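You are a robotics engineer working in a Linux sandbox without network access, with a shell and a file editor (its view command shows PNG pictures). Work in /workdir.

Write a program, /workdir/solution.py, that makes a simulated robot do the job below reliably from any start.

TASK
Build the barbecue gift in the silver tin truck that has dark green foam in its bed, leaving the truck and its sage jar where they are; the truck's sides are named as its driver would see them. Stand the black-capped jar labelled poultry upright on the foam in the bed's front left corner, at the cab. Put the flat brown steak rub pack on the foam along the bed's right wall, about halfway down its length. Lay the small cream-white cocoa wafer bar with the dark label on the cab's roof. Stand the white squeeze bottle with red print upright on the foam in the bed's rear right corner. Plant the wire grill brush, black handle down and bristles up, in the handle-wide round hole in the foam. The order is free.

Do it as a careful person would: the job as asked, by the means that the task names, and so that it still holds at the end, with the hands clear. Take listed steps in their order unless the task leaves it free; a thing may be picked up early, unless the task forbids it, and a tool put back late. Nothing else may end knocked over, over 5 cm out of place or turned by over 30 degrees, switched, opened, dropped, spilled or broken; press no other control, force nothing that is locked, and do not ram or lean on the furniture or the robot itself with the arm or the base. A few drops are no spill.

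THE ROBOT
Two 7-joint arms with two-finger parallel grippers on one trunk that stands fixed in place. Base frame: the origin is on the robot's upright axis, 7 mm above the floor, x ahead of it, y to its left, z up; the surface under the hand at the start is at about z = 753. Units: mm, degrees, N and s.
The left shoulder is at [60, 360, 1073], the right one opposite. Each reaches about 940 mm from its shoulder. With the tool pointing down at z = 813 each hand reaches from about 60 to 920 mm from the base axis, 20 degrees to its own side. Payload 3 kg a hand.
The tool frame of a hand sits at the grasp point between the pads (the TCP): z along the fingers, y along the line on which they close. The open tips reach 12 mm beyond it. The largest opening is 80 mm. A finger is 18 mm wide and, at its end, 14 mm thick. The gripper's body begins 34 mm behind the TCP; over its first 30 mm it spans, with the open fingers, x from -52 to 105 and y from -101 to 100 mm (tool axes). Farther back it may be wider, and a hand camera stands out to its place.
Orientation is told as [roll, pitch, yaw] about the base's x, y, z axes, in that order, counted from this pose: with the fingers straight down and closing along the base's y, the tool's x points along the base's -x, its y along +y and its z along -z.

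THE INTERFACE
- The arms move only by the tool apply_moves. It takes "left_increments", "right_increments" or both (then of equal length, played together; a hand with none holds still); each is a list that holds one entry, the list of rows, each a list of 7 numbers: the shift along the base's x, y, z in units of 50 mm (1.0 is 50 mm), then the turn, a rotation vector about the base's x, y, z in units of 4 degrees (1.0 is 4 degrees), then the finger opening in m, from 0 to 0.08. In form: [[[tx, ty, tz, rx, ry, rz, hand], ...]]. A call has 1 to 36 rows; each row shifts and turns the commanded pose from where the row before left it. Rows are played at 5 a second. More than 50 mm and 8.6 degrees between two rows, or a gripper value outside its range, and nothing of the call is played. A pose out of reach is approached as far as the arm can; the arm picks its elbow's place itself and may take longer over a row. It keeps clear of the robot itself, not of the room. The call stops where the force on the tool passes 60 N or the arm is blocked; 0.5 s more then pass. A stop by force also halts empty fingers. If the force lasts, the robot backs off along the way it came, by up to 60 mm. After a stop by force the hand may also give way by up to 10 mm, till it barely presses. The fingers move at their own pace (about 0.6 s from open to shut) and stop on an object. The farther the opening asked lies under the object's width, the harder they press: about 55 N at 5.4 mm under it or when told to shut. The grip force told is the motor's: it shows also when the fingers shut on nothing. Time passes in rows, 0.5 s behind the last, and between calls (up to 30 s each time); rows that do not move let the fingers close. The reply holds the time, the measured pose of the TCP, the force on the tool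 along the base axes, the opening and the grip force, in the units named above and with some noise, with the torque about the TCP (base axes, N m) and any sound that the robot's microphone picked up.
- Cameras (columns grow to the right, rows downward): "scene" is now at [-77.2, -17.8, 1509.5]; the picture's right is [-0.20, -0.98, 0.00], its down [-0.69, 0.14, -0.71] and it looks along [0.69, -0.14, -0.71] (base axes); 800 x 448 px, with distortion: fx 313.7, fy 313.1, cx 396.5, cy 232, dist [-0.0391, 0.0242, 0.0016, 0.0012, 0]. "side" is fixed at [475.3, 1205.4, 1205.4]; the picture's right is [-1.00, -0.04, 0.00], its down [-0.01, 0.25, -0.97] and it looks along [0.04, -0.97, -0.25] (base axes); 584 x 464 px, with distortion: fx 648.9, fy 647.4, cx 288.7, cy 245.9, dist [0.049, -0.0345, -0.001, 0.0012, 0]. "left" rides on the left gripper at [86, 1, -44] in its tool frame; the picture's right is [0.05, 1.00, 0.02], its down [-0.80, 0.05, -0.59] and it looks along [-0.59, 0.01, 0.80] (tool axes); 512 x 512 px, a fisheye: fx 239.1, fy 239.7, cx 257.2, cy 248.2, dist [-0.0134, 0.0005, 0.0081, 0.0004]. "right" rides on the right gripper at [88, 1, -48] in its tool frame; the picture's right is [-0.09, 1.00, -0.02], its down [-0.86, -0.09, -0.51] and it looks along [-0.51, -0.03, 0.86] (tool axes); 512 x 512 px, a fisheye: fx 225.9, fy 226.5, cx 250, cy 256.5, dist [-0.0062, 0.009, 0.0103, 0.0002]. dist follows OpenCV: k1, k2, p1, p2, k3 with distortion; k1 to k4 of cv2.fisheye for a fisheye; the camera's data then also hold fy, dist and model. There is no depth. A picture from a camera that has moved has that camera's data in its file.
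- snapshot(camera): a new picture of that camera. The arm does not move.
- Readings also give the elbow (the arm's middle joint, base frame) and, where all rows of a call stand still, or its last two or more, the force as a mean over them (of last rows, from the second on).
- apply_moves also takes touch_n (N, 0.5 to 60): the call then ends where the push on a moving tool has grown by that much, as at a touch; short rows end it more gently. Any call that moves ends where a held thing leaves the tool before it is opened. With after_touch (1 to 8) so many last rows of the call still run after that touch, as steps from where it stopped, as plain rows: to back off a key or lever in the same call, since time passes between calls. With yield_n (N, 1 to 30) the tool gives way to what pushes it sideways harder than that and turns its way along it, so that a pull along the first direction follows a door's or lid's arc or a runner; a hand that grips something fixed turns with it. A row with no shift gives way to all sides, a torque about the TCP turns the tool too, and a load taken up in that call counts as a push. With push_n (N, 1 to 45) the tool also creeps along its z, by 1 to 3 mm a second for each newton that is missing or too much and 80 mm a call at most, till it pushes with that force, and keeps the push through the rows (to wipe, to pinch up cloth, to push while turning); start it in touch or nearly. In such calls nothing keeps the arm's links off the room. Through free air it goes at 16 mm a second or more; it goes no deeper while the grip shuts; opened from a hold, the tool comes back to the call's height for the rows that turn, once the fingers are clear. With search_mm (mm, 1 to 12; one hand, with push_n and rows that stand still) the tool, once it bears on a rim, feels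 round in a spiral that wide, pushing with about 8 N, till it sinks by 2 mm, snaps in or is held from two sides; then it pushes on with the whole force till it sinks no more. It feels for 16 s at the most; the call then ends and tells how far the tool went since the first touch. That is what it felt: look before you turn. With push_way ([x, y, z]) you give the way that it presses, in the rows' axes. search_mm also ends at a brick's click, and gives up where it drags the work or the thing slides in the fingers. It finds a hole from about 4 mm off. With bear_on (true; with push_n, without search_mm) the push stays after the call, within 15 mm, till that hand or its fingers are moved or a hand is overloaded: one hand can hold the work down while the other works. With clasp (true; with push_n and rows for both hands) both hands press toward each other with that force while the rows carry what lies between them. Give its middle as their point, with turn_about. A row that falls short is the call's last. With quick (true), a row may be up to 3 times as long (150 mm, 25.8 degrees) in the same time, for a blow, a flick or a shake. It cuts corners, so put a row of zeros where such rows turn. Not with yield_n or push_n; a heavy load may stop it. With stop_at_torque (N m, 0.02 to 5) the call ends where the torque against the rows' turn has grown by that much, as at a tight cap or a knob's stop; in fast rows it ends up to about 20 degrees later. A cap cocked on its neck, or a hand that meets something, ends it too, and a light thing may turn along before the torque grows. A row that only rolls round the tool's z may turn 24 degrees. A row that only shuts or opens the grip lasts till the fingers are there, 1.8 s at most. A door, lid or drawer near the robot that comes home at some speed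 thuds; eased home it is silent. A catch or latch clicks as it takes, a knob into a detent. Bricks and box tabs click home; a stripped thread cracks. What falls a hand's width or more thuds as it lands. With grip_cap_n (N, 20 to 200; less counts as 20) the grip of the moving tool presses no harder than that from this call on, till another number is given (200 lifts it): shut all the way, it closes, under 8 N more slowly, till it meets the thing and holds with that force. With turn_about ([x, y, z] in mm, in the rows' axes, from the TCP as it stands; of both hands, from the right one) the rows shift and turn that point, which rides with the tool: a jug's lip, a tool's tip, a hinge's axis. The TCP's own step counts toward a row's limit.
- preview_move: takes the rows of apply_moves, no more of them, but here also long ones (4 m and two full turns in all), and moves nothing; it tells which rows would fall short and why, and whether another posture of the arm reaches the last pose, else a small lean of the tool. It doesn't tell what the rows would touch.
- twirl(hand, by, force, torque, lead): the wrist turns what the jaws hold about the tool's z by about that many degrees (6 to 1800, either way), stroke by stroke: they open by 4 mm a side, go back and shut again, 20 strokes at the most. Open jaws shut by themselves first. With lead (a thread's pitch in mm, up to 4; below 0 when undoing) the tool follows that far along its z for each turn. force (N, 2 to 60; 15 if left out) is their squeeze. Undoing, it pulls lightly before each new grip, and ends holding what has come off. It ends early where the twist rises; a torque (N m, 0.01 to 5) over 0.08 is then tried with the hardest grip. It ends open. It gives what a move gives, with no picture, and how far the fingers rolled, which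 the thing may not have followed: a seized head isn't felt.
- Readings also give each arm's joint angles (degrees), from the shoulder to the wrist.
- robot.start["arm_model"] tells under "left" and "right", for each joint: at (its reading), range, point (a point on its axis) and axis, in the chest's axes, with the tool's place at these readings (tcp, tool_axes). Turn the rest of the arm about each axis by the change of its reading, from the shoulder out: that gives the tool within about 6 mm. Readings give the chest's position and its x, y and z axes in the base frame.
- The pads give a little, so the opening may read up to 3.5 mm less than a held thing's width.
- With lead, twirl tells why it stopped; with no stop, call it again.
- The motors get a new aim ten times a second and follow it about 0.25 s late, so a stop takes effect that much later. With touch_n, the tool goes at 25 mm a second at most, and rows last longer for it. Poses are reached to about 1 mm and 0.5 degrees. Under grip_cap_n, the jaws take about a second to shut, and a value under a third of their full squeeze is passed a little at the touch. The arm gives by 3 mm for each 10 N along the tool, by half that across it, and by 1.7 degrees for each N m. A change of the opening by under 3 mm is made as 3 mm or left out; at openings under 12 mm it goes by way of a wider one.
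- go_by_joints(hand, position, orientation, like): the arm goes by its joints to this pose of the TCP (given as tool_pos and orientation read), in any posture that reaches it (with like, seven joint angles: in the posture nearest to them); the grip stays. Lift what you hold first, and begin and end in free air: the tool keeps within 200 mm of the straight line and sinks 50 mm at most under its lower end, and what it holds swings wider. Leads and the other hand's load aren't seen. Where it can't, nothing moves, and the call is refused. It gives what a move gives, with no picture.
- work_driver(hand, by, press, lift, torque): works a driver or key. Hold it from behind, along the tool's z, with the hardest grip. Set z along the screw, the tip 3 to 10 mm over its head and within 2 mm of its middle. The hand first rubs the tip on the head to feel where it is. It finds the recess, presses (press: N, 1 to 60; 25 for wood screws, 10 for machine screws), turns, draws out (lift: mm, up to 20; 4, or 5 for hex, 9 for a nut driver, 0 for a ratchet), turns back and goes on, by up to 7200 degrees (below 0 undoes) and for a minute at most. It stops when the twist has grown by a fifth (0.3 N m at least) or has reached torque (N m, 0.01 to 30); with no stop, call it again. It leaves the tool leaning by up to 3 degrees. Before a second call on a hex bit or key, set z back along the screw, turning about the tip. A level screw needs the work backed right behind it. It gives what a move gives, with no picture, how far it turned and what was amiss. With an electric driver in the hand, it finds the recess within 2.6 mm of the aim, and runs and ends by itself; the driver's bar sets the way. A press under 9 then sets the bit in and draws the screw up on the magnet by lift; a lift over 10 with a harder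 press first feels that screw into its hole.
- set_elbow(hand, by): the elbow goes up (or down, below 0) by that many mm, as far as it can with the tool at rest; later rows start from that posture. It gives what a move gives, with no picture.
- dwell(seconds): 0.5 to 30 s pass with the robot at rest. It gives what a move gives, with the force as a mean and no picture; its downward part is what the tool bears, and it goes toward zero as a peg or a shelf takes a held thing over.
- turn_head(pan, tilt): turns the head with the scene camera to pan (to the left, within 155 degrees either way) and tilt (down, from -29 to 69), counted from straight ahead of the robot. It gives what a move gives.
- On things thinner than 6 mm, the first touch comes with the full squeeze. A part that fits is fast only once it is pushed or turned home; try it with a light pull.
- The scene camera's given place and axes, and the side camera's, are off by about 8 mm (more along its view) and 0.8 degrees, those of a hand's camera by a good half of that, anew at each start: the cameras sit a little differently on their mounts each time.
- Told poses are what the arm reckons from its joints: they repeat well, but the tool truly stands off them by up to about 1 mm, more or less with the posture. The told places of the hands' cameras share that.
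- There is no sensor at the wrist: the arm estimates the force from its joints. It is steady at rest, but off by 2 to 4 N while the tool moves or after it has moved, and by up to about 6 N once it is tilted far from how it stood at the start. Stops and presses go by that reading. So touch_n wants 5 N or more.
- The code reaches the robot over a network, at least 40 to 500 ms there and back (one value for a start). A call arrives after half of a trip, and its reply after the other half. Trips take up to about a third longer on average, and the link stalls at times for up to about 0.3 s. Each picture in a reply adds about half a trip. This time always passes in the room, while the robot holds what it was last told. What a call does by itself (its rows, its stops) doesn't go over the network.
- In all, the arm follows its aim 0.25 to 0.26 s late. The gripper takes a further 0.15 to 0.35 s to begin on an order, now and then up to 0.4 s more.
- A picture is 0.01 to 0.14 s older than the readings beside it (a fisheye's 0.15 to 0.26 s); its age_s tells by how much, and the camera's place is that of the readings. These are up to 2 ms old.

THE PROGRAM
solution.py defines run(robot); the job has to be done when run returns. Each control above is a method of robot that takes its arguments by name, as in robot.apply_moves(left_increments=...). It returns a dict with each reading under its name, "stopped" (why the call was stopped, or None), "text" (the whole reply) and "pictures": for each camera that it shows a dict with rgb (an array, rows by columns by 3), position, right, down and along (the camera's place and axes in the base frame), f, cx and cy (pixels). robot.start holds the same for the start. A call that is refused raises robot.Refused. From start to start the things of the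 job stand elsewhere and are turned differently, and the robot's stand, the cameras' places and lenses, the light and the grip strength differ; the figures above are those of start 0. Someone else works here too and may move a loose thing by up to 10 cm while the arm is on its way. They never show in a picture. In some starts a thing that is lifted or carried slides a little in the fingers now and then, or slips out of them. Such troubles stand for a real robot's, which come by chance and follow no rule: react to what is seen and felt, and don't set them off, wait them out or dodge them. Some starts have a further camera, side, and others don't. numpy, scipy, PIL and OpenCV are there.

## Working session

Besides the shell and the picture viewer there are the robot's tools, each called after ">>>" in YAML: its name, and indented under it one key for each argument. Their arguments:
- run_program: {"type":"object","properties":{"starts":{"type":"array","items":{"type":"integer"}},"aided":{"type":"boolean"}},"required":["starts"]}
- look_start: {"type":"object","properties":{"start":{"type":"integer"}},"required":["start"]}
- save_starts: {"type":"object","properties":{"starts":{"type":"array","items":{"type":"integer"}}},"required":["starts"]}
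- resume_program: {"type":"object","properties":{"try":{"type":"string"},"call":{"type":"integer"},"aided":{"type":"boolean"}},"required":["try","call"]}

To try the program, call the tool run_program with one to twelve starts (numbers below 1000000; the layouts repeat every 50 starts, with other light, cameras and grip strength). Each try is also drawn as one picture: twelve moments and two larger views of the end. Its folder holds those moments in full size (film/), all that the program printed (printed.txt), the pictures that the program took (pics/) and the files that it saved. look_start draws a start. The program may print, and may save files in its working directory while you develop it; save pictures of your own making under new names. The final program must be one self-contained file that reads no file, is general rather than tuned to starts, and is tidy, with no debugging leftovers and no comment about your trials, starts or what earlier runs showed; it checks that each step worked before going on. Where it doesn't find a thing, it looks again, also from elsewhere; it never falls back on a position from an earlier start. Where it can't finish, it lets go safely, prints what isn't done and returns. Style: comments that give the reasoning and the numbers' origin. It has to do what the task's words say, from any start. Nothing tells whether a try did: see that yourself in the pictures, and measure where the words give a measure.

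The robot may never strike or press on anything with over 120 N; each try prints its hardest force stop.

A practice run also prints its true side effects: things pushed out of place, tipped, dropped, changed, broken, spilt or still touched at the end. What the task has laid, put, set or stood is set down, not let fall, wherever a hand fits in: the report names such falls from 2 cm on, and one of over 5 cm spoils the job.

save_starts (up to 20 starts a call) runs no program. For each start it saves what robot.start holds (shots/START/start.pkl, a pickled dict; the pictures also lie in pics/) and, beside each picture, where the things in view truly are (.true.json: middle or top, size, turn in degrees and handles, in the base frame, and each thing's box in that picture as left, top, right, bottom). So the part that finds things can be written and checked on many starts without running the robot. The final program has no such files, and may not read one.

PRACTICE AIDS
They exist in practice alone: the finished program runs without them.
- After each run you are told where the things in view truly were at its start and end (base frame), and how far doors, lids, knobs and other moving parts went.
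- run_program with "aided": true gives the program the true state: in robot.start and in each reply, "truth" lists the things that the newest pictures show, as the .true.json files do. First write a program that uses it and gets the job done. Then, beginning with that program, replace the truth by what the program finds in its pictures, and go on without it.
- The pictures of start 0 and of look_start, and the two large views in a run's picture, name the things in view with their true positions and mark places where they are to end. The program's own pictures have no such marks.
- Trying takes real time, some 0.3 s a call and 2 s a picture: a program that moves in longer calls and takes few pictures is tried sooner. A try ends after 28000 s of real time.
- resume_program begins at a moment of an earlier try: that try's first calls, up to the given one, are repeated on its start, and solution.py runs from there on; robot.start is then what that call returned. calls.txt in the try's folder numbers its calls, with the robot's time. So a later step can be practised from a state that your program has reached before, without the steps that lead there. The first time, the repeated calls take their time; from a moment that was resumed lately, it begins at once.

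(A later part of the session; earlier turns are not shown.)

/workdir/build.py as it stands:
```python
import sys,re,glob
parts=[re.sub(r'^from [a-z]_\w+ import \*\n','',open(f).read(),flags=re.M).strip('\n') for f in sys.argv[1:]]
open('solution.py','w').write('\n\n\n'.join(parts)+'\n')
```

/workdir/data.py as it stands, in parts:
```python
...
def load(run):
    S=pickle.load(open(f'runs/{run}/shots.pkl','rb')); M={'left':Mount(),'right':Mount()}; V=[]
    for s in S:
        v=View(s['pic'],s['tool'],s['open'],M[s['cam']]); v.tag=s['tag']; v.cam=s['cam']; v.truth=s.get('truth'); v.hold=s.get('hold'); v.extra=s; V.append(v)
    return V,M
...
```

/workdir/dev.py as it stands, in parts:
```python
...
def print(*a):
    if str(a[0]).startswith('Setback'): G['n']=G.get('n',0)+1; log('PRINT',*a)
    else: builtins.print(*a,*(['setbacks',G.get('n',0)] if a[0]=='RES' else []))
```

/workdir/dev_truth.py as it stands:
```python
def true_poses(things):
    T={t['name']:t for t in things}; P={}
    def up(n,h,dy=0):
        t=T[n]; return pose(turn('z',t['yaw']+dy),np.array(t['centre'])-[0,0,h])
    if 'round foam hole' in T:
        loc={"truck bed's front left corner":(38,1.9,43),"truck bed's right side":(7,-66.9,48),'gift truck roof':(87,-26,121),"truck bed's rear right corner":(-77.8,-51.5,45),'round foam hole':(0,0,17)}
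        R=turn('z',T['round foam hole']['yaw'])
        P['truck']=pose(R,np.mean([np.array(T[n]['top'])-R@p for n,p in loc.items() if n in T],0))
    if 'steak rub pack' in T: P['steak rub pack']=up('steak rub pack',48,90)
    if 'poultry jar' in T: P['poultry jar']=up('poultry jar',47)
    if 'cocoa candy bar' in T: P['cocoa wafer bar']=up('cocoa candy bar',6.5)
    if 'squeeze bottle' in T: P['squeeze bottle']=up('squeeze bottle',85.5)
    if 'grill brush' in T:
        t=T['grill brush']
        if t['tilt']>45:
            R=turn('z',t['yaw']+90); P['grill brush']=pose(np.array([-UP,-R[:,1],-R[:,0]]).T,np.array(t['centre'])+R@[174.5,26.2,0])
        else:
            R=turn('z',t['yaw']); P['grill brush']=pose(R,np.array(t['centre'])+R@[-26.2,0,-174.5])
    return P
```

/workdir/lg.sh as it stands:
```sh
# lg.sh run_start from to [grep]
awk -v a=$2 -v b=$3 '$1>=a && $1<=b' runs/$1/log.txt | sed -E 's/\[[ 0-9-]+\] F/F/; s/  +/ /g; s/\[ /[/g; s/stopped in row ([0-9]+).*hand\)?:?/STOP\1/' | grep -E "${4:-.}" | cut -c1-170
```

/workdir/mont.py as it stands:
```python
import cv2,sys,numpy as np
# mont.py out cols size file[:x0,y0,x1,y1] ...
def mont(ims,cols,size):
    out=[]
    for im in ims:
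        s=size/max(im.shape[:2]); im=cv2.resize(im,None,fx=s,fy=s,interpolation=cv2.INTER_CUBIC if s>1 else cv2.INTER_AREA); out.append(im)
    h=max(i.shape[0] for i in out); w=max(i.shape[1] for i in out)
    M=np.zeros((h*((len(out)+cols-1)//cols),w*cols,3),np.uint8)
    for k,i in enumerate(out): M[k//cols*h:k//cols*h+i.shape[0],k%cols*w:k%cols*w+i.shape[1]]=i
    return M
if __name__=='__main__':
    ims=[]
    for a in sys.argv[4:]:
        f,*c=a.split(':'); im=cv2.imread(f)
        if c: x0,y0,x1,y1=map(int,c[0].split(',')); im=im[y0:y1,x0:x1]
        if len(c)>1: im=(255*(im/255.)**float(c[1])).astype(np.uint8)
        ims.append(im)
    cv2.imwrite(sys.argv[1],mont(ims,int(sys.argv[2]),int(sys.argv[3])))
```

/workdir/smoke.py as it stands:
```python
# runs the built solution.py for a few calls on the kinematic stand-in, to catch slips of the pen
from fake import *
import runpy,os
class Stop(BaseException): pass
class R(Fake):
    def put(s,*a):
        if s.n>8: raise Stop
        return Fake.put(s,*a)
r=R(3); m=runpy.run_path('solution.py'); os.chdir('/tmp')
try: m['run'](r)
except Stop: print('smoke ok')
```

View /workdir/runs/023_start23/film.png

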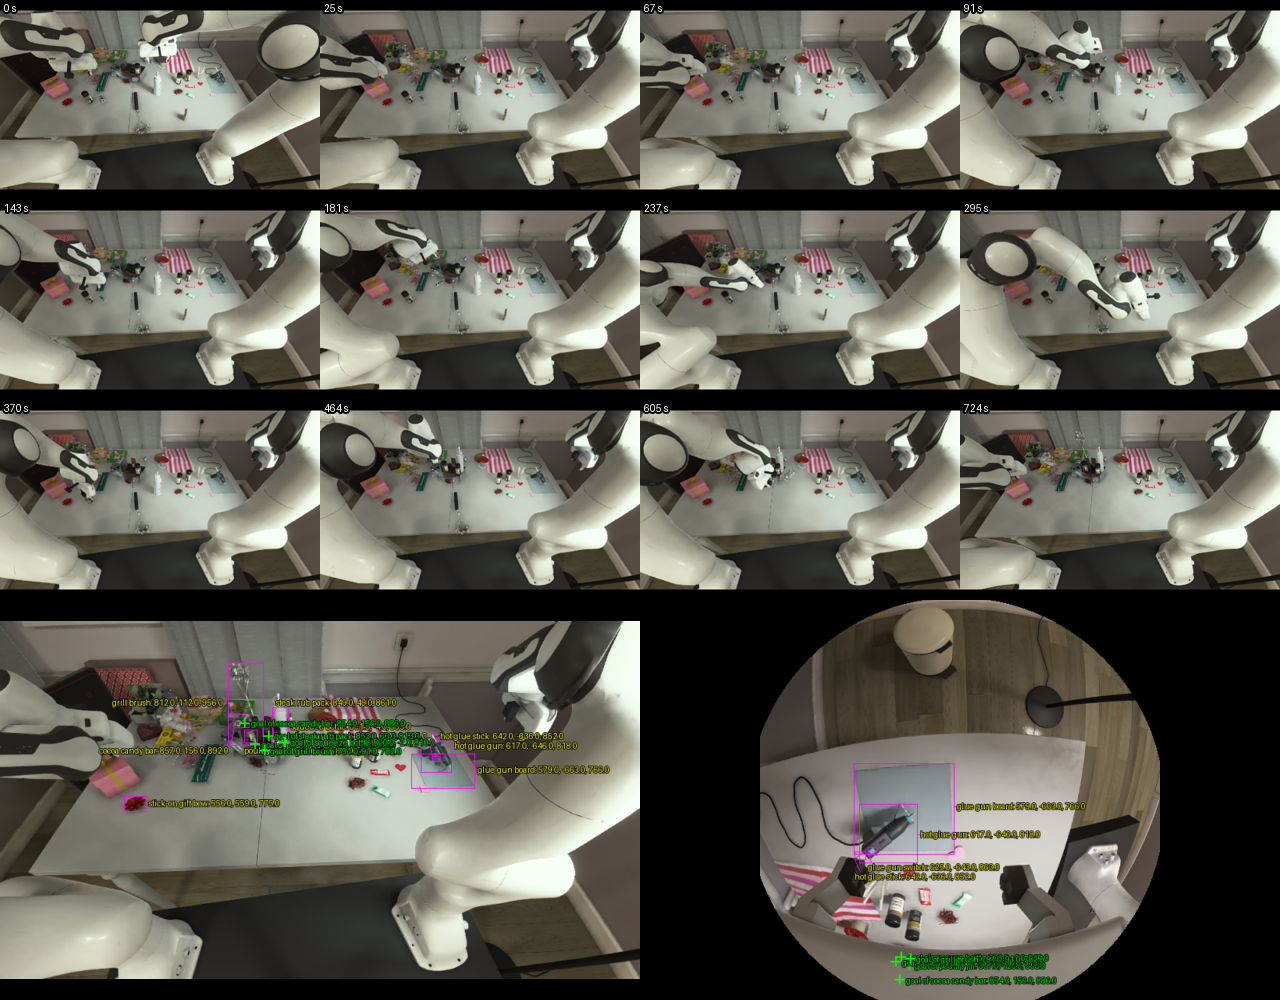

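```bash
cd /workdir && ls runs/023_start23/pics | tail -4; tail -12 runs/023_start23/calls.txt | cut -c1-110; cat > ends.py <<'E'
import sys,glob,cv2,numpy as np
from mont import mont
ims=[]
for d in sorted(glob.glob('runs/%03d_*'%int(sys.argv[1]))):
    f=sorted(glob.glob(d+'/pics/*left.png'))[-1]; im=cv2.imread(f)[40:400,76:436]
    im=cv2.resize((255*(im/255.)**.75).astype(np.uint8),(420,420),interpolation=cv2.INTER_CUBIC); cv2.putText(im,d[9:],(5,18),0,.6,(0,160,0),2); ims.append(im)
cv2.imwrite('v/a.png',mont(ims,3,420))
E
python3 ends.py 23
```

```text
465_left.json
465_left.png
473_left.json
473_left.png
418 707.8 s dwell
419 707.9 s snapshot
420 709.0 s go_by_joints
421 711.1 s go_by_joints
422 713.3 s go_by_joints
423 715.5 s go_by_joints
424 717.9 s go_by_joints
425 718.9 s go_by_joints
426 720.0 s dwell
427 720.0 s snapshot
428 722.0 s go_by_joints
429 723.5 s go_by_joints
```

View /workdir/v/a.png

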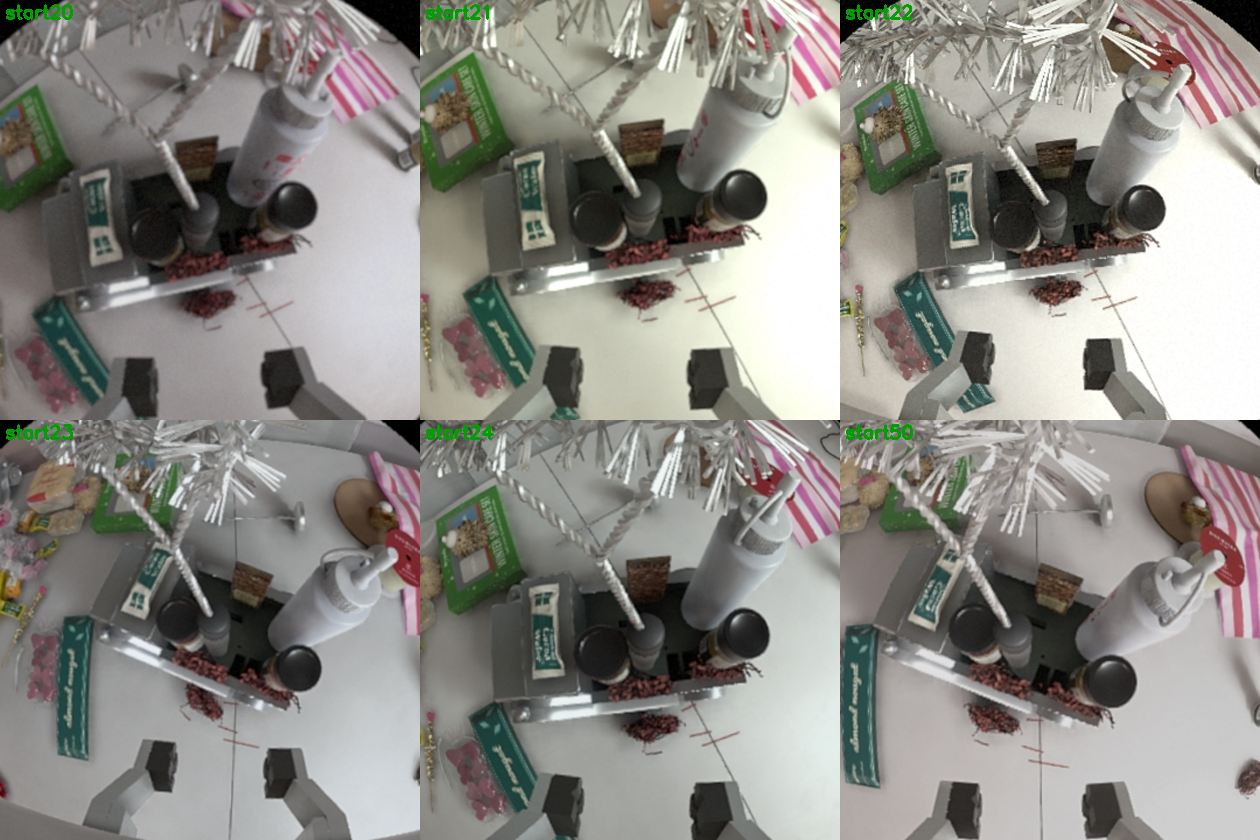

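```bash
cd /workdir; python3 - <<'E'
import json,glob
f=glob.glob('/workdir/shots/3/**/*scene*.true.json',recursive=True)[0]
d=json.load(open(f)); d=d if isinstance(d,list) else d.get('things',d)
for t in d:
    if any(k in t['name'] for k in('right side','steak','corner','roof','round foam')): print(t)
E
cmp solution.py v/solution_023.py && echo same
```

```text
{'name': "truck bed's front left corner", 'top': [781.0, 158.0, 801.0], 'size': [48.0, 48.0], 'yaw': 67.0}
{'name': 'steak rub pack', 'centre': [392.0, -125.0, 806.0], 'size': [40.0, 13.0, 96.0], 'yaw': -4.0, 'tilt': 0, 'foot_top_z': [758.0, 854.0], 'box': [479, 209, 494, 251]}
{'name': "truck bed's right side", 'top': [833.0, 102.0, 806.0], 'size': [106.0, 28.0], 'yaw': 67.0}
{'name': 'gift truck roof', 'top': [826.0, 192.0, 879.0], 'size': [50.0, 110.0], 'yaw': 67.0}
{'name': "truck bed's rear right corner", 'top': [785.0, 30.0, 803.0], 'size': [58.0, 58.0], 'yaw': 67.0}
{'name': 'round foam hole', 'top': [768.0, 122.0, 775.0], 'size': [26.0, 26.0], 'yaw': 67.0}
same
```

>>> run_program:
  starts: [25,26,27,28,29,30]

```text
start 25: the program ran to its end; ended at 524 s after 294 calls; force stops 0; side effects: none; picture: runs/024_start25/film.png
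truly, at the start (base frame, mm): poultry jar middle [506.0, 332.0, 804.0], turned 89.0 degrees; truck bed's front left corner top [770.0, 161.0, 800.0], turned 69.0 degrees; steak rub pack middle [415.0, -267.0, 805.0], turned -114.0 degrees; truck bed's right side top [824.0, 108.0, 805.0], turned 69.0 degrees; cocoa candy bar middle [536.0, 174.0, 763.0], turned -61.0 degrees; gift truck roof top [813.0, 197.0, 878.0], turned 69.0 degrees; squeeze bottle middle [658.0, -179.0, 842.0], turned -23.0 degrees; truck bed's rear right corner top [779.0, 34.0, 802.0], turned 69.0 degrees; grill brush middle [387.0, 6.0, 769.0], turned -71.0 degrees; round foam hole top [758.0, 125.0, 774.0], turned 69.0 degrees; nozzle tip cap middle [658.0, -179.0, 966.0], turned -23.0 degrees; nozzle cap middle [658.0, -179.0, 942.0], turned -23.0 degrees; cap tether middle [677.0, -174.0, 941.0]; jar cap middle [506.0, 332.0, 845.0], turned 89.0 degrees; jar cap middle [681.0, -287.0, 845.0], turned -123.0 degrees; jar cap middle [727.0, 47.0, 893.0], turned -113.0 degrees
truly, at the end (base frame, mm): poultry jar middle [770.0, 159.0, 847.0], turned 98.0 degrees; truck bed's front left corner top [769.0, 158.0, 800.0], turned 69.0 degrees; steak rub pack middle [821.0, 88.0, 853.0], turned -110.0 degrees; truck bed's right side top [823.0, 105.0, 805.0], turned 69.0 degrees; cocoa candy bar middle [814.0, 195.0, 884.0], turned 159.0 degrees; gift truck roof top [812.0, 195.0, 878.0], turned 69.0 degrees; squeeze bottle middle [781.0, 28.0, 887.0], turned 1.0 degrees; truck bed's rear right corner top [779.0, 31.0, 802.0], turned 69.0 degrees; grill brush middle [780.0, 141.0, 948.0], turned 40.0 degrees; round foam hole top [758.0, 122.0, 774.0], turned 69.0 degrees; stick-on gift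 bow middle [524.0, 490.0, 767.0], turned -127.0 degrees; box lid middle [578.0, 695.0, 851.0], turned -77.0 degrees; glue gun switch middle [685.0, -627.0, 855.0], slid to 0.0 (shut 0.0, open 9.0); hot glue stick middle [700.0, -618.0, 844.0], turned 57.0 degrees; hot glue gun middle [678.0, -631.0, 810.0], turned 29.0 degrees; glue gun trigger middle [678.0, -631.0, 793.0], turned to -0.0 degrees (shut 0.0, open 26.0)
truly, parts that move: glue gun switch slides from 0 (shut) to 9 (open) mm: 0 at the start, 0 to 0 on the way, 0 at the end; gift truck front left wheel turns from 0 (shut) to 360 (open) degrees: -0 at the start, -5.6 to -0 on the way, -5.6 at the end; gift truck rear left wheel turns from 0 (shut) to 360 (open) degrees: -0 at the start, -5.6 to -0 on the way, -5.6 at the end; glue gun trigger turns from 0 (shut) to 26 (open) degrees: -0 at the start, -0 to -0 on the way, -0 at the end; gift truck rear right wheel turns from 0 (shut) to 360 (open) degrees: -0.3 at the start, -5.6 to -0.3 on the way, -5.6 at the end
Setback: the grill brush slipped out of the fingers

start 26: the program ran to its end; ended at 1034 s after 376 calls; force stops 0; side effects: none; picture: runs/024_start26/film.png
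truly, at the start (base frame, mm): poultry jar middle [570.0, 237.0, 817.0], turned -32.0 degrees; truck bed's front left corner top [806.0, -58.0, 813.0], turned 62.0 degrees; steak rub pack middle [277.0, -291.0, 818.0], turned -48.0 degrees; truck bed's right side top [852.0, -118.0, 818.0], turned 62.0 degrees; cocoa candy bar middle [521.0, -50.0, 776.0], turned -156.0 degrees; gift truck roof top [854.0, -29.0, 891.0], turned 62.0 degrees; squeeze bottle middle [627.0, -222.0, 855.0], turned -157.0 degrees; truck bed's rear right corner top [798.0, -186.0, 815.0], turned 62.0 degrees; grill brush middle [387.0, -178.0, 783.0], turned -89.0 degrees; round foam hole top [790.0, -93.0, 787.0], turned 62.0 degrees; nozzle tip cap middle [627.0, -222.0, 979.0], turned -157.0 degrees; cap tether middle [617.0, -239.0, 954.0]; nozzle cap middle [627.0, -222.0, 955.0], turned -157.0 degrees; jar cap middle [645.0, -494.0, 858.0], turned -84.0 degrees; jar cap middle [749.0, -165.0, 906.0], turned -120.0 degrees; garlic jar middle [645.0, -494.0, 817.0], turned -84.0 degrees
truly, at the end (base frame, mm): poultry jar middle [805.0, -61.0, 860.0], turned -105.0 degrees; truck bed's front left corner top [805.0, -61.0, 813.0], turned 62.0 degrees; steak rub pack middle [474.0, 63.0, 776.0], turned -126.0 degrees; truck bed's right side top [851.0, -121.0, 818.0], turned 62.0 degrees; cocoa candy bar middle [855.0, -29.0, 897.0], turned 152.0 degrees; gift truck roof top [853.0, -31.0, 891.0], turned 62.0 degrees; squeeze bottle middle [798.0, -193.0, 900.0], turned -155.0 degrees; truck bed's rear right corner top [797.0, -189.0, 815.0], turned 62.0 degrees; grill brush middle [815.0, -79.0, 961.0], turned 31.0 degrees; round foam hole top [789.0, -95.0, 787.0], turned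 62.0 degrees; glue gun switch middle [616.0, -827.0, 868.0], slid to 0.0 (shut 0.0, open 9.0); hot glue stick middle [632.0, -821.0, 857.0], turned 48.0 degrees; hot glue gun middle [608.0, -831.0, 823.0], turned 22.0 degrees; box lid middle [701.0, 482.0, 866.0], turned -121.0 degrees; hot glue stick middle [640.0, -662.0, 827.0], turned -125.0 degrees; glue gun trigger middle [608.0, -830.0, 806.0], turned to -0.0 degrees (shut 0.0, open 26.0)
truly, parts that move: glue gun switch slides from 0 (shut) to 9 (open) mm: 0 at the start, 0 to 0 on the way, 0 at the end; glue gun trigger turns from 0 (shut) to 26 (open) degrees: -0 at the start, -0 to -0 on the way, -0 at the end; gift truck front left wheel turns from 0 (shut) to 360 (open) degrees: -0 at the start, -5.6 to -0 on the way, -5.6 at the end; gift truck rear left wheel turns from 0 (shut) to 360 (open) degrees: -0 at the start, -5.6 to -0 on the way, -5.6 at the end
Setback: the steak rub pack isn't where it was
Not done: the steak rub pack is not in the truck.

start 27: the program ran to its end; ended at 615 s after 317 calls; force stops 0; side effects: none; picture: runs/024_start27/film.png
truly, at the start (base frame, mm): poultry jar middle [523.0, 57.0, 803.0], turned -147.0 degrees; truck bed's front left corner top [801.0, 28.0, 799.0], turned 62.0 degrees; steak rub pack middle [553.0, -291.0, 804.0], turned -161.0 degrees; truck bed's right side top [847.0, -33.0, 804.0], turned 62.0 degrees; cocoa candy bar middle [417.0, 369.0, 763.0], turned 64.0 degrees; gift truck roof top [849.0, 57.0, 877.0], turned 62.0 degrees; squeeze bottle middle [543.0, -230.0, 842.0], turned -86.0 degrees; truck bed's rear right corner top [793.0, -100.0, 801.0], turned 62.0 degrees; grill brush middle [391.0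, -51.0, 769.0], turned -100.0 degrees; round foam hole top [785.0, -7.0, 773.0], turned 62.0 degrees; nozzle tip cap middle [543.0, -230.0, 965.0], turned -86.0 degrees; cap tether middle [557.0, -246.0, 941.0]; nozzle cap middle [543.0, -230.0, 942.0], turned -86.0 degrees; jar cap middle [523.0, 57.0, 845.0], turned -147.0 degrees; jar cap middle [743.0, -79.0, 893.0], turned -120.0 degrees; jar cap middle [650.0, -402.0, 845.0], turned -64.0 degrees
truly, at the end (base frame, mm): poultry jar middle [799.0, 25.0, 846.0], turned 170.0 degrees; truck bed's front left corner top [799.0, 25.0, 799.0], turned 62.0 degrees; steak rub pack middle [839.0, -53.0, 852.0], turned 62.0 degrees; truck bed's right side top [845.0, -35.0, 804.0], turned 62.0 degrees; cocoa candy bar middle [852.0, 57.0, 884.0], turned 152.0 degrees; gift truck roof top [848.0, 55.0, 877.0], turned 62.0 degrees; squeeze bottle middle [795.0, -105.0, 887.0], turned -53.0 degrees; truck bed's rear right corner top [791.0, -102.0, 801.0], turned 62.0 degrees; grill brush middle [808.0, 7.0, 947.0], turned 31.0 degrees; glue gun switch middle [608.0, -741.0, 855.0], slid to 0.0 (shut 0.0, open 9.0); hot glue stick middle [625.0, -735.0, 843.0], turned 49.0 degrees; hot glue gun middle [600.0, -744.0, 809.0], turned 22.0 degrees; box lid middle [665.0, 555.0, 852.0], turned -109.0 degrees; glue gun trigger middle [601.0, -744.0, 793.0], turned to -0.0 degrees (shut 0.0, open 26.0); glue gun board middle [562.0, -760.0, 758.0], turned -96.0 degrees; stick-on gift bow middle [579.0, 399.0, 767.0], turned -95.0 degrees
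truly, parts that move: glue gun switch slides from 0 (shut) to 9 (open) mm: 0 at the start, 0 to 0 on the way, 0 at the end; glue gun trigger turns from 0 (shut) to 26 (open) degrees: -0 at the start, -0 to -0 on the way, -0 at the end; gift truck front left wheel turns from 0 (shut) to 360 (open) degrees: -0 at the start, -5.9 to -0 on the way, -5.7 at the end; gift truck rear left wheel turns from 0 (shut) to 360 (open) degrees: -0 at the start, -5.6 to -0 on the way, -5.6 at the end; gift truck front right wheel turns from 0 (shut) to 360 (open) degrees: -0 at the start, -5.4 to -0 on the way, -5.4 at the end; gift truck rear right wheel turns from 0 (shut) to 360 (open) degrees: -5.3 at the start, -5.6 to -5.3 on the way, -5.6 at the end

start 28: the program ran to its end; ended at 618 s after 324 calls; force stops 0; side effects: none; picture: runs/024_start28/film.png
truly, at the start (base frame, mm): poultry jar middle [548.0, 259.0, 798.0], turned -91.0 degrees; truck bed's front left corner top [807.0, 97.0, 794.0], turned 74.0 degrees; steak rub pack middle [356.0, -327.0, 799.0], turned 15.0 degrees; truck bed's right side top [865.0, 49.0, 799.0], turned 74.0 degrees; cocoa candy bar middle [620.0, 71.0, 758.0], turned -84.0 degrees; gift truck roof top [847.0, 137.0, 872.0], turned 74.0 degrees; squeeze bottle middle [624.0, -219.0, 837.0], turned -18.0 degrees; truck bed's rear right corner top [827.0, -29.0, 796.0], turned 74.0 degrees; grill brush middle [424.0, -97.0, 764.0], turned -75.0 degrees; round foam hole top [799.0, 60.0, 768.0], turned 74.0 degrees; nozzle tip cap middle [624.0, -219.0, 961.0], turned -18.0 degrees; nozzle cap middle [624.0, -219.0, 937.0], turned -18.0 degrees; cap tether middle [643.0, -213.0, 936.0]; jar cap middle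 [548.0, 259.0, 840.0], turned -91.0 degrees; paper shred tuft middle [637.0, -359.0, 762.0]; stick-on gift bow middle [478.0, 439.0, 762.0], turned -88.0 degrees
truly, at the end (base frame, mm): poultry jar middle [807.0, 99.0, 841.0], turned -136.0 degrees; truck bed's front left corner top [807.0, 99.0, 794.0], turned 74.0 degrees; steak rub pack middle [864.0, 32.0, 847.0], turned 74.0 degrees; truck bed's right side top [865.0, 50.0, 799.0], turned 74.0 degrees; cocoa candy bar middle [852.0, 138.0, 879.0], turned 164.0 degrees; gift truck roof top [847.0, 138.0, 872.0], turned 74.0 degrees; squeeze bottle middle [829.0, -30.0, 882.0], turned 11.0 degrees; truck bed's rear right corner top [827.0, -27.0, 796.0], turned 74.0 degrees; grill brush middle [821.0, 82.0, 942.0], turned 43.0 degrees; round foam hole top [799.0, 62.0, 768.0], turned 74.0 degrees; box lid middle [530.0, 593.0, 844.0], turned -127.0 degrees; gift box middle [530.0, 593.0, 798.0], turned -127.0 degrees; stick-on gift bow middle [478.0, 439.0, 762.0], turned -88.0 degrees; wooden heart middle [578.0, -587.0, 754.0], turned -86.0 degrees; glue gun switch middle [788.0, -695.0, 850.0], slid to 0.0 (shut 0.0, open 9.0); foil heart bag middle [746.0, 348.0, 763.0], turned 5.0 degrees
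truly, parts that move: glue gun switch slides from 0 (shut) to 9 (open) mm: 0 at the start, 0 to 0 on the way, 0 at the end; gift truck front left wheel turns from 0 (shut) to 360 (open) degrees: -0 at the start, -0 to 5.6 on the way, 5.6 at the end; gift truck rear left wheel turns from 0 (shut) to 360 (open) degrees: -0 at the start, -0 to 5.8 on the way, 5.8 at the end; gift truck rear right wheel turns from 0 (shut) to 360 (open) degrees: 0 at the start, 0 to 5.7 on the way, 5.7 at the end
Setback: it didn't come to stand

start 29: the program ran to its end; ended at 487 s after 269 calls; force stops 0; side effects: none; picture: runs/024_start29/film.png
truly, at the start (base frame, mm): poultry jar middle [585.0, 271.0, 799.0], turned 137.0 degrees; truck bed's front left corner top [848.0, 63.0, 795.0], turned 62.0 degrees; steak rub pack middle [325.0, -388.0, 800.0], turned -6.0 degrees; truck bed's right side top [894.0, 4.0, 800.0], turned 62.0 degrees; cocoa candy bar middle [441.0, 298.0, 758.0], turned 62.0 degrees; gift truck roof top [895.0, 94.0, 873.0], turned 62.0 degrees; squeeze bottle middle [668.0, -87.0, 837.0], turned -101.0 degrees; truck bed's rear right corner top [841.0, -64.0, 797.0], turned 62.0 degrees; grill brush middle [430.0, -51.0, 764.0], turned -110.0 degrees; round foam hole top [832.0, 29.0, 769.0], turned 62.0 degrees; jar cap middle [585.0, 271.0, 840.0], turned 137.0 degrees; nozzle tip cap middle [668.0, -87.0, 961.0], turned -101.0 degrees; cap tether middle [676.0, -106.0, 936.0]; nozzle cap middle [668.0, -87.0, 937.0], turned -101.0 degrees; jar cap middle [692.0, -375.0, 840.0], turned -86.0 degrees; paper shred tuft middle [586.0, -348.0, 762.0]
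truly, at the end (base frame, mm): poultry jar middle [849.0, 60.0, 842.0], turned 65.0 degrees; truck bed's front left corner top [849.0, 61.0, 795.0], turned 62.0 degrees; steak rub pack middle [888.0, -16.0, 848.0], turned 62.0 degrees; truck bed's right side top [896.0, 1.0, 800.0], turned 62.0 degrees; cocoa candy bar middle [899.0, 93.0, 879.0], turned -28.0 degrees; gift truck roof top [896.0, 91.0, 873.0], turned 62.0 degrees; squeeze bottle middle [843.0, -69.0, 882.0], turned -98.0 degrees; truck bed's rear right corner top [843.0, -67.0, 797.0], turned 62.0 degrees; grill brush middle [854.0, 48.0, 943.0], turned 48.0 degrees; round foam hole top [833.0, 26.0, 769.0], turned 62.0 degrees; glue gun switch middle [664.0, -707.0, 850.0], slid to 0.0 (shut 0.0, open 9.0); hot glue stick middle [680.0, -701.0, 839.0], turned 49.0 degrees; hot glue gun middle [656.0, -710.0, 805.0], turned 22.0 degrees; glue gun trigger middle [656.0, -710.0, 788.0], turned to -0.0 degrees (shut 0.0, open 26.0); glue gun board middle [618.0, -727.0, 753.0], turned -96.0 degrees; box lid middle [746.0, 593.0, 841.0], turned -81.0 degrees
truly, parts that move: glue gun switch slides from 0 (shut) to 9 (open) mm: 0 at the start, 0 to 0 on the way, 0 at the end; glue gun trigger turns from 0 (shut) to 26 (open) degrees: -0 at the start, -0 to -0 on the way, -0 at the end; gift truck front left wheel turns from 0 (shut) to 360 (open) degrees: -0 at the start, -5.6 to -0 on the way, -5.6 at the end; gift truck rear left wheel turns from 0 (shut) to 360 (open) degrees: -0 at the start, -5.6 to -0 on the way, -5.6 at the end; gift truck rear right wheel turns from 0 (shut) to 360 (open) degrees: -5.6 at the start, -5.7 to -5.6 on the way, -5.6 at the end

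start 30: the program ran to its end; ended at 606 s after 299 calls; force stops 0; side effects: none; picture: runs/024_start30/film.png
truly, at the start (base frame, mm): poultry jar middle [443.0, 251.0, 810.0], turned -78.0 degrees; truck bed's front left corner top [745.0, 89.0, 806.0], turned 70.0 degrees; steak rub pack middle [513.0, -190.0, 811.0], turned -96.0 degrees; truck bed's right side top [799.0, 36.0, 811.0], turned 70.0 degrees; cocoa candy bar middle [311.0, 256.0, 770.0], turned 101.0 degrees; gift truck roof top [788.0, 125.0, 884.0], turned 70.0 degrees; squeeze bottle middle [590.0, -272.0, 849.0], turned -48.0 degrees; truck bed's rear right corner top [756.0, -39.0, 808.0], turned 70.0 degrees; grill brush middle [359.0, -72.0, 776.0], turned -71.0 degrees; round foam hole top [734.0, 52.0, 780.0], turned 70.0 degrees; nozzle tip cap middle [590.0, -272.0, 972.0], turned -48.0 degrees; cap tether middle [610.0, -276.0, 948.0]; nozzle cap middle [590.0, -272.0, 949.0], turned -48.0 degrees; jar cap middle [443.0, 251.0, 852.0], turned -78.0 degrees; jar cap middle [655.0, -354.0, 852.0], turned -157.0 degrees; nougat multipack middle [664.0, 278.0, 772.0], turned 1.0 degrees
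truly, at the end (base frame, mm): poultry jar middle [745.0, 85.0, 853.0], turned -68.0 degrees; truck bed's front left corner top [745.0, 86.0, 806.0], turned 70.0 degrees; steak rub pack middle [796.0, 14.0, 859.0], turned -110.0 degrees; truck bed's right side top [799.0, 33.0, 811.0], turned 70.0 degrees; cocoa candy bar middle [790.0, 126.0, 891.0], turned 161.0 degrees; gift truck roof top [787.0, 123.0, 884.0], turned 70.0 degrees; squeeze bottle middle [757.0, -40.0, 894.0], turned -36.0 degrees; truck bed's rear right corner top [755.0, -41.0, 808.0], turned 70.0 degrees; grill brush middle [757.0, 65.0, 954.0], turned 34.0 degrees; round foam hole top [734.0, 49.0, 780.0], turned 70.0 degrees; box lid middle [516.0, 593.0, 859.0], turned -106.0 degrees; glue gun switch middle [668.0, -700.0, 862.0], slid to 0.0 (shut 0.0, open 9.0); gift box middle [516.0, 593.0, 811.0], turned -106.0 degrees; hot glue stick middle [683.0, -691.0, 850.0], turned 57.0 degrees; stick-on gift bow middle [513.0, 397.0, 774.0], turned -34.0 degrees; hot glue gun middle [661.0, -704.0, 816.0], turned 30.0 degrees
truly, parts that move: glue gun switch slides from 0 (shut) to 9 (open) mm: 0 at the start, 0 to 0 on the way, 0 at the end; glue gun trigger turns from 0 (shut) to 26 (open) degrees: -0 at the start, -0 to -0 on the way, -0 at the end; gift truck front left wheel turns from 0 (shut) to 360 (open) degrees: -0 at the start, -5.6 to -0 on the way, -5.6 at the end; gift truck rear left wheel turns from 0 (shut) to 360 (open) degrees: -0 at the start, -5.6 to -0 on the way, -5.6 at the end; gift truck front right wheel turns from 0 (shut) to 360 (open) degrees: -0 at the start, -5.6 to -0 on the way, -5.6 at the end; gift truck rear right wheel turns from 0 (shut) to 360 (open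) degrees: -5.6 at the start, -5.7 to -5.6 on the way, -5.6 at the end
Setback: the grill brush slipped out of the fingers
```

```bash
cd /workdir; python3 build.py src/[a-f]_*.py dev_truth.py dev.py && python3 smoke.py
```

```text
smoke ok
```

>>> run_program:
  starts: [26,23,28]
  aided: true

```text
start 26: the program ran to its end; ended at 1069 s after 388 calls; force stops 0; side effects: none; picture: runs/025_start26/film.png
truly, at the start (base frame, mm): poultry jar middle [570.0, 237.0, 817.0], turned -32.0 degrees; truck bed's front left corner top [806.0, -58.0, 813.0], turned 62.0 degrees; steak rub pack middle [277.0, -291.0, 818.0], turned -48.0 degrees; truck bed's right side top [852.0, -118.0, 818.0], turned 62.0 degrees; cocoa candy bar middle [521.0, -50.0, 776.0], turned -156.0 degrees; gift truck roof top [854.0, -29.0, 891.0], turned 62.0 degrees; squeeze bottle middle [627.0, -222.0, 855.0], turned -157.0 degrees; truck bed's rear right corner top [798.0, -186.0, 815.0], turned 62.0 degrees; grill brush middle [387.0, -178.0, 783.0], turned -89.0 degrees; round foam hole top [790.0, -93.0, 787.0], turned 62.0 degrees; nozzle tip cap middle [627.0, -222.0, 979.0], turned -157.0 degrees; cap tether middle [617.0, -239.0, 954.0]; nozzle cap middle [627.0, -222.0, 955.0], turned -157.0 degrees; jar cap middle [645.0, -494.0, 858.0], turned -84.0 degrees; jar cap middle [749.0, -165.0, 906.0], turned -120.0 degrees; garlic jar middle [645.0, -494.0, 817.0], turned -84.0 degrees
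truly, at the end (base frame, mm): poultry jar middle [806.0, -60.0, 860.0], turned -105.0 degrees; truck bed's front left corner top [805.0, -61.0, 813.0], turned 62.0 degrees; steak rub pack middle [476.0, 63.0, 776.0], turned -125.0 degrees; truck bed's right side top [851.0, -121.0, 818.0], turned 62.0 degrees; cocoa candy bar middle [855.0, -31.0, 897.0], turned 152.0 degrees; gift truck roof top [853.0, -31.0, 891.0], turned 62.0 degrees; squeeze bottle middle [798.0, -190.0, 900.0], turned -155.0 degrees; truck bed's rear right corner top [797.0, -188.0, 815.0], turned 62.0 degrees; grill brush middle [812.0, -81.0, 961.0], turned 31.0 degrees; round foam hole top [789.0, -95.0, 787.0], turned 62.0 degrees; glue gun switch middle [616.0, -827.0, 868.0], slid to 0.0 (shut 0.0, open 9.0); hot glue stick middle [632.0, -821.0, 857.0], turned 48.0 degrees; box lid middle [701.0, 482.0, 866.0], turned -121.0 degrees; hot glue gun middle [608.0, -831.0, 823.0], turned 22.0 degrees; hot glue stick middle [640.0, -662.0, 827.0], turned -125.0 degrees; hot glue stick middle [636.0, -638.0, 827.0], turned 146.0 degrees
truly, parts that move: glue gun switch slides from 0 (shut) to 9 (open) mm: 0 at the start, 0 to 0 on the way, 0 at the end; glue gun trigger turns from 0 (shut) to 26 (open) degrees: -0 at the start, -0 to -0 on the way, -0 at the end; gift truck front left wheel turns from 0 (shut) to 360 (open) degrees: -0 at the start, -5.6 to -0 on the way, -5.6 at the end; gift truck rear left wheel turns from 0 (shut) to 360 (open) degrees: -0 at the start, -5.6 to -0 on the way, -5.6 at the end
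Not done: the steak rub pack is not in the truck.
RES bar [0, 0, 0]/0 pack [5, 420, -90]/90 jar [2, 0, 0]/0 bottle [-1, -1, 0]/2 brush [1, 0, 0]/0 setbacks 1

start 23: the program ran to its end; ended at 662 s after 379 calls; force stops 0; side effects: none; picture: runs/025_start23/film.png
truly, at the start (base frame, mm): poultry jar middle [542.0, 397.0, 812.0], turned 37.0 degrees; truck bed's front left corner top [808.0, 128.0, 808.0], turned 62.0 degrees; steak rub pack middle [306.0, -258.0, 813.0], turned 159.0 degrees; truck bed's right side top [855.0, 69.0, 813.0], turned 62.0 degrees; cocoa candy bar middle [554.0, 310.0, 771.0], turned 28.0 degrees; gift truck roof top [855.0, 159.0, 886.0], turned 62.0 degrees; squeeze bottle middle [555.0, -112.0, 850.0], turned -18.0 degrees; truck bed's rear right corner top [801.0, 1.0, 810.0], turned 62.0 degrees; grill brush middle [400.0, 28.0, 778.0], turned -89.0 degrees; round foam hole top [792.0, 94.0, 782.0], turned 62.0 degrees; nozzle tip cap middle [555.0, -112.0, 974.0], turned -18.0 degrees; cap tether middle [574.0, -106.0, 950.0]; nozzle cap middle [555.0, -112.0, 951.0], turned -18.0 degrees; jar cap middle [542.0, 397.0, 853.0], turned 37.0 degrees; jar cap middle [751.0, 21.0, 901.0], turned -120.0 degrees; jar cap middle [650.0, -308.0, 853.0], turned -136.0 degrees
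truly, at the end (base frame, mm): poultry jar middle [807.0, 126.0, 855.0], turned -36.0 degrees; truck bed's front left corner top [807.0, 126.0, 808.0], turned 62.0 degrees; steak rub pack middle [849.0, 47.0, 861.0], turned -118.0 degrees; truck bed's right side top [854.0, 66.0, 813.0], turned 62.0 degrees; cocoa candy bar middle [858.0, 156.0, 892.0], turned -28.0 degrees; gift truck roof top [854.0, 156.0, 886.0], turned 62.0 degrees; squeeze bottle middle [801.0, -2.0, 896.0], turned 15.0 degrees; truck bed's rear right corner top [800.0, -2.0, 810.0], turned 62.0 degrees; grill brush middle [811.0, 114.0, 956.0], turned 47.0 degrees; round foam hole top [791.0, 91.0, 782.0], turned 62.0 degrees; glue gun switch middle [625.0, -643.0, 863.0], slid to 0.0 (shut 0.0, open 9.0); hot glue stick middle [642.0, -636.0, 852.0], turned 49.0 degrees; hot glue gun middle [617.0, -646.0, 818.0], turned 22.0 degrees; stick-on gift bow middle [556.0, 559.0, 775.0], turned -100.0 degrees; glue gun trigger middle [618.0, -646.0, 801.0], turned to -0.0 degrees (shut 0.0, open 26.0); glue gun board middle [579.0, -663.0, 766.0], turned -96.0 degrees
truly, parts that move: glue gun switch slides from 0 (shut) to 9 (open) mm: 0 at the start, 0 to 0 on the way, 0 at the end; glue gun trigger turns from 0 (shut) to 26 (open) degrees: -0 at the start, -0 to -0 on the way, -0 at the end; gift truck front left wheel turns from 0 (shut) to 360 (open) degrees: -0 at the start, -5.6 to -0 on the way, -5.6 at the end; gift truck rear left wheel turns from 0 (shut) to 360 (open) degrees: -0 at the start, -5.6 to -0 on the way, -5.6 at the end; gift truck rear right wheel turns from 0 (shut) to 360 (open) degrees: -0.3 at the start, -5.7 to -0.3 on the way, -5.6 at the end
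RES bar [1, -1, 0]/0 pack [0, -2, 0]/0 jar [1, 0, 0]/0 bottle [0, -1, 0]/5 brush [4, 0, 0]/2 setbacks 2

start 28: the program ran to its end; ended at 504 s after 262 calls; force stops 0; side effects: none; picture: runs/025_start28/film.png
truly, at the start (base frame, mm): poultry jar middle [548.0, 259.0, 798.0], turned -91.0 degrees; truck bed's front left corner top [807.0, 97.0, 794.0], turned 74.0 degrees; steak rub pack middle [356.0, -327.0, 799.0], turned 15.0 degrees; truck bed's right side top [865.0, 49.0, 799.0], turned 74.0 degrees; cocoa candy bar middle [620.0, 71.0, 758.0], turned -84.0 degrees; gift truck roof top [847.0, 137.0, 872.0], turned 74.0 degrees; squeeze bottle middle [624.0, -219.0, 837.0], turned -18.0 degrees; truck bed's rear right corner top [827.0, -29.0, 796.0], turned 74.0 degrees; grill brush middle [424.0, -97.0, 764.0], turned -75.0 degrees; round foam hole top [799.0, 60.0, 768.0], turned 74.0 degrees; nozzle tip cap middle [624.0, -219.0, 961.0], turned -18.0 degrees; nozzle cap middle [624.0, -219.0, 937.0], turned -18.0 degrees; cap tether middle [643.0, -213.0, 936.0]; jar cap middle [548.0, 259.0, 840.0], turned -91.0 degrees; paper shred tuft middle [637.0, -359.0, 762.0]; stick-on gift bow middle [478.0, 439.0, 762.0], turned -88.0 degrees
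truly, at the end (base frame, mm): poultry jar middle [809.0, 100.0, 841.0], turned -137.0 degrees; truck bed's front left corner top [808.0, 100.0, 794.0], turned 74.0 degrees; steak rub pack middle [865.0, 31.0, 847.0], turned 73.0 degrees; truck bed's right side top [866.0, 51.0, 799.0], turned 74.0 degrees; cocoa candy bar middle [851.0, 140.0, 879.0], turned 164.0 degrees; gift truck roof top [848.0, 139.0, 872.0], turned 74.0 degrees; squeeze bottle middle [831.0, -29.0, 882.0], turned 11.0 degrees; truck bed's rear right corner top [828.0, -26.0, 796.0], turned 74.0 degrees; grill brush middle [821.0, 84.0, 942.0], turned 44.0 degrees; round foam hole top [800.0, 63.0, 768.0], turned 74.0 degrees; box lid middle [530.0, 593.0, 844.0], turned -127.0 degrees; gift box middle [530.0, 593.0, 798.0], turned -127.0 degrees; stick-on gift bow middle [478.0, 439.0, 762.0], turned -88.0 degrees; wooden heart middle [578.0, -587.0, 754.0], turned -86.0 degrees; glue gun switch middle [788.0, -695.0, 850.0], slid to 0.0 (shut 0.0, open 9.0); wooden heart middle [686.0, -598.0, 754.0], turned -91.0 degrees
truly, parts that move: glue gun switch slides from 0 (shut) to 9 (open) mm: 0 at the start, 0 to 0 on the way, 0 at the end; gift truck front left wheel turns from 0 (shut) to 360 (open) degrees: -0 at the start, -0 to 5.6 on the way, 5.6 at the end; gift truck rear left wheel turns from 0 (shut) to 360 (open) degrees: -0 at the start, -0 to 5.7 on the way, 5.7 at the end; gift truck rear right wheel turns from 0 (shut) to 360 (open) degrees: 0.1 at the start, 0.1 to 5.6 on the way, 5.6 at the end
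RES bar [0, 0, 0]/0 pack [-1, -2, 0]/0 jar [1, -1, 0]/0 bottle [-2, -4, 0]/2 brush [4, -2, 0]/1 setbacks 0
```

```bash
cd /workdir && cp v/solution_023.py solution.py; sh lg.sh 025_start26 0 800 'PLAN|SETBACK|SURVEY steak|follow steak' | head -24; echo; sh lg.sh 025_start23 0 800 'SETBACK|HOLD'
```

```text
 126.8 SURVEY steak rub pack err [-0.7 0.3 -0.5] yaw 2.4
 170.4 PLAN left cocoa wafer bar to [856. -28. 891.] 6.4: 0.6 2.7 tilt 35 az -90 0.5s
 258.5 PLAN left steak rub pack to [515. 34. 776.] 5.4: 0.1 0.3 tilt 15 az -97 164.8s
 301.0 follow steak rub pack None err [-1.5 -0.2 -0.5] yaw 1.5
 305.0 follow steak rub pack None err [-1.6 -0.5 -0.5] yaw 7.2
 348.9 PLAN left steak rub pack to [515. 34. 776.] 0.2: 0.1 0.1 tilt 5 az 83 183.3s
 388.5 follow steak rub pack None err [2. 2. -0.5] yaw 1.8
 393.3 follow steak rub pack None err [2.6 2.4 -0.5] yaw 0.5
 427.6 PLAN left steak rub pack to [515. 34. 776.] 0.2: 0.1 0.1 tilt 5 az 83 178.5s
 467.5 follow steak rub pack None err [0.8 -0.2 -0.5] yaw -0.1
 472.1 follow steak rub pack None err [0.9 -0.2 -0.5] yaw 0.6
 502.4 PLAN left steak rub pack to [515. 34. 776.] 0.2: 0.1 0.1 tilt 5 az 83 172.0s
 541.9 follow steak rub pack None err [2.2 1.5 -0.5] yaw 1.8
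 546.6 follow steak rub pack None err [2.5 2.2 -0.5] yaw 0.6
 577.2 PLAN left steak rub pack to [515. 34. 776.] 0.2: 0.1 0.1 tilt 5 az 83 166.7s
 617.1 follow steak rub pack None err [1.8 2. -0.5] yaw 1.6
 621.9 follow steak rub pack None err [2.4 2.8 -0.5] yaw -0.2
 655.1 PLAN left steak rub pack to [515. 34. 776.] 0.2: 0.1 0.1 tilt 5 az 83 169.7s
 694.9 follow steak rub pack None err [2.7 1.6 -0.5] yaw 2.1
 699.4 follow steak rub pack None err [3.2 3.1 -0.5] yaw 2.8
 715.4 SETBACK the fingers missed it
 751.6 PLAN right steak rub pack to [515. 34. 776.] 0.3: 0.1 0.1 tilt 5 az 83 175.6s
 794.1 follow steak rub pack None err [3.3 0.5 -0.5] yaw 1.9
 798.1 follow steak rub pack None err [1.5 0.5 -0.5] yaw 0.9

 291.9 SETBACK it didn't come to stand
 527.4 SETBACK the grill brush slipped out of the fingers
 615.5 HOLD grill brush e 0.85 foot [-3.8 -2. 0. ] rot [-0.4 0.9 -0. ] tilt 0.7 true 1
```

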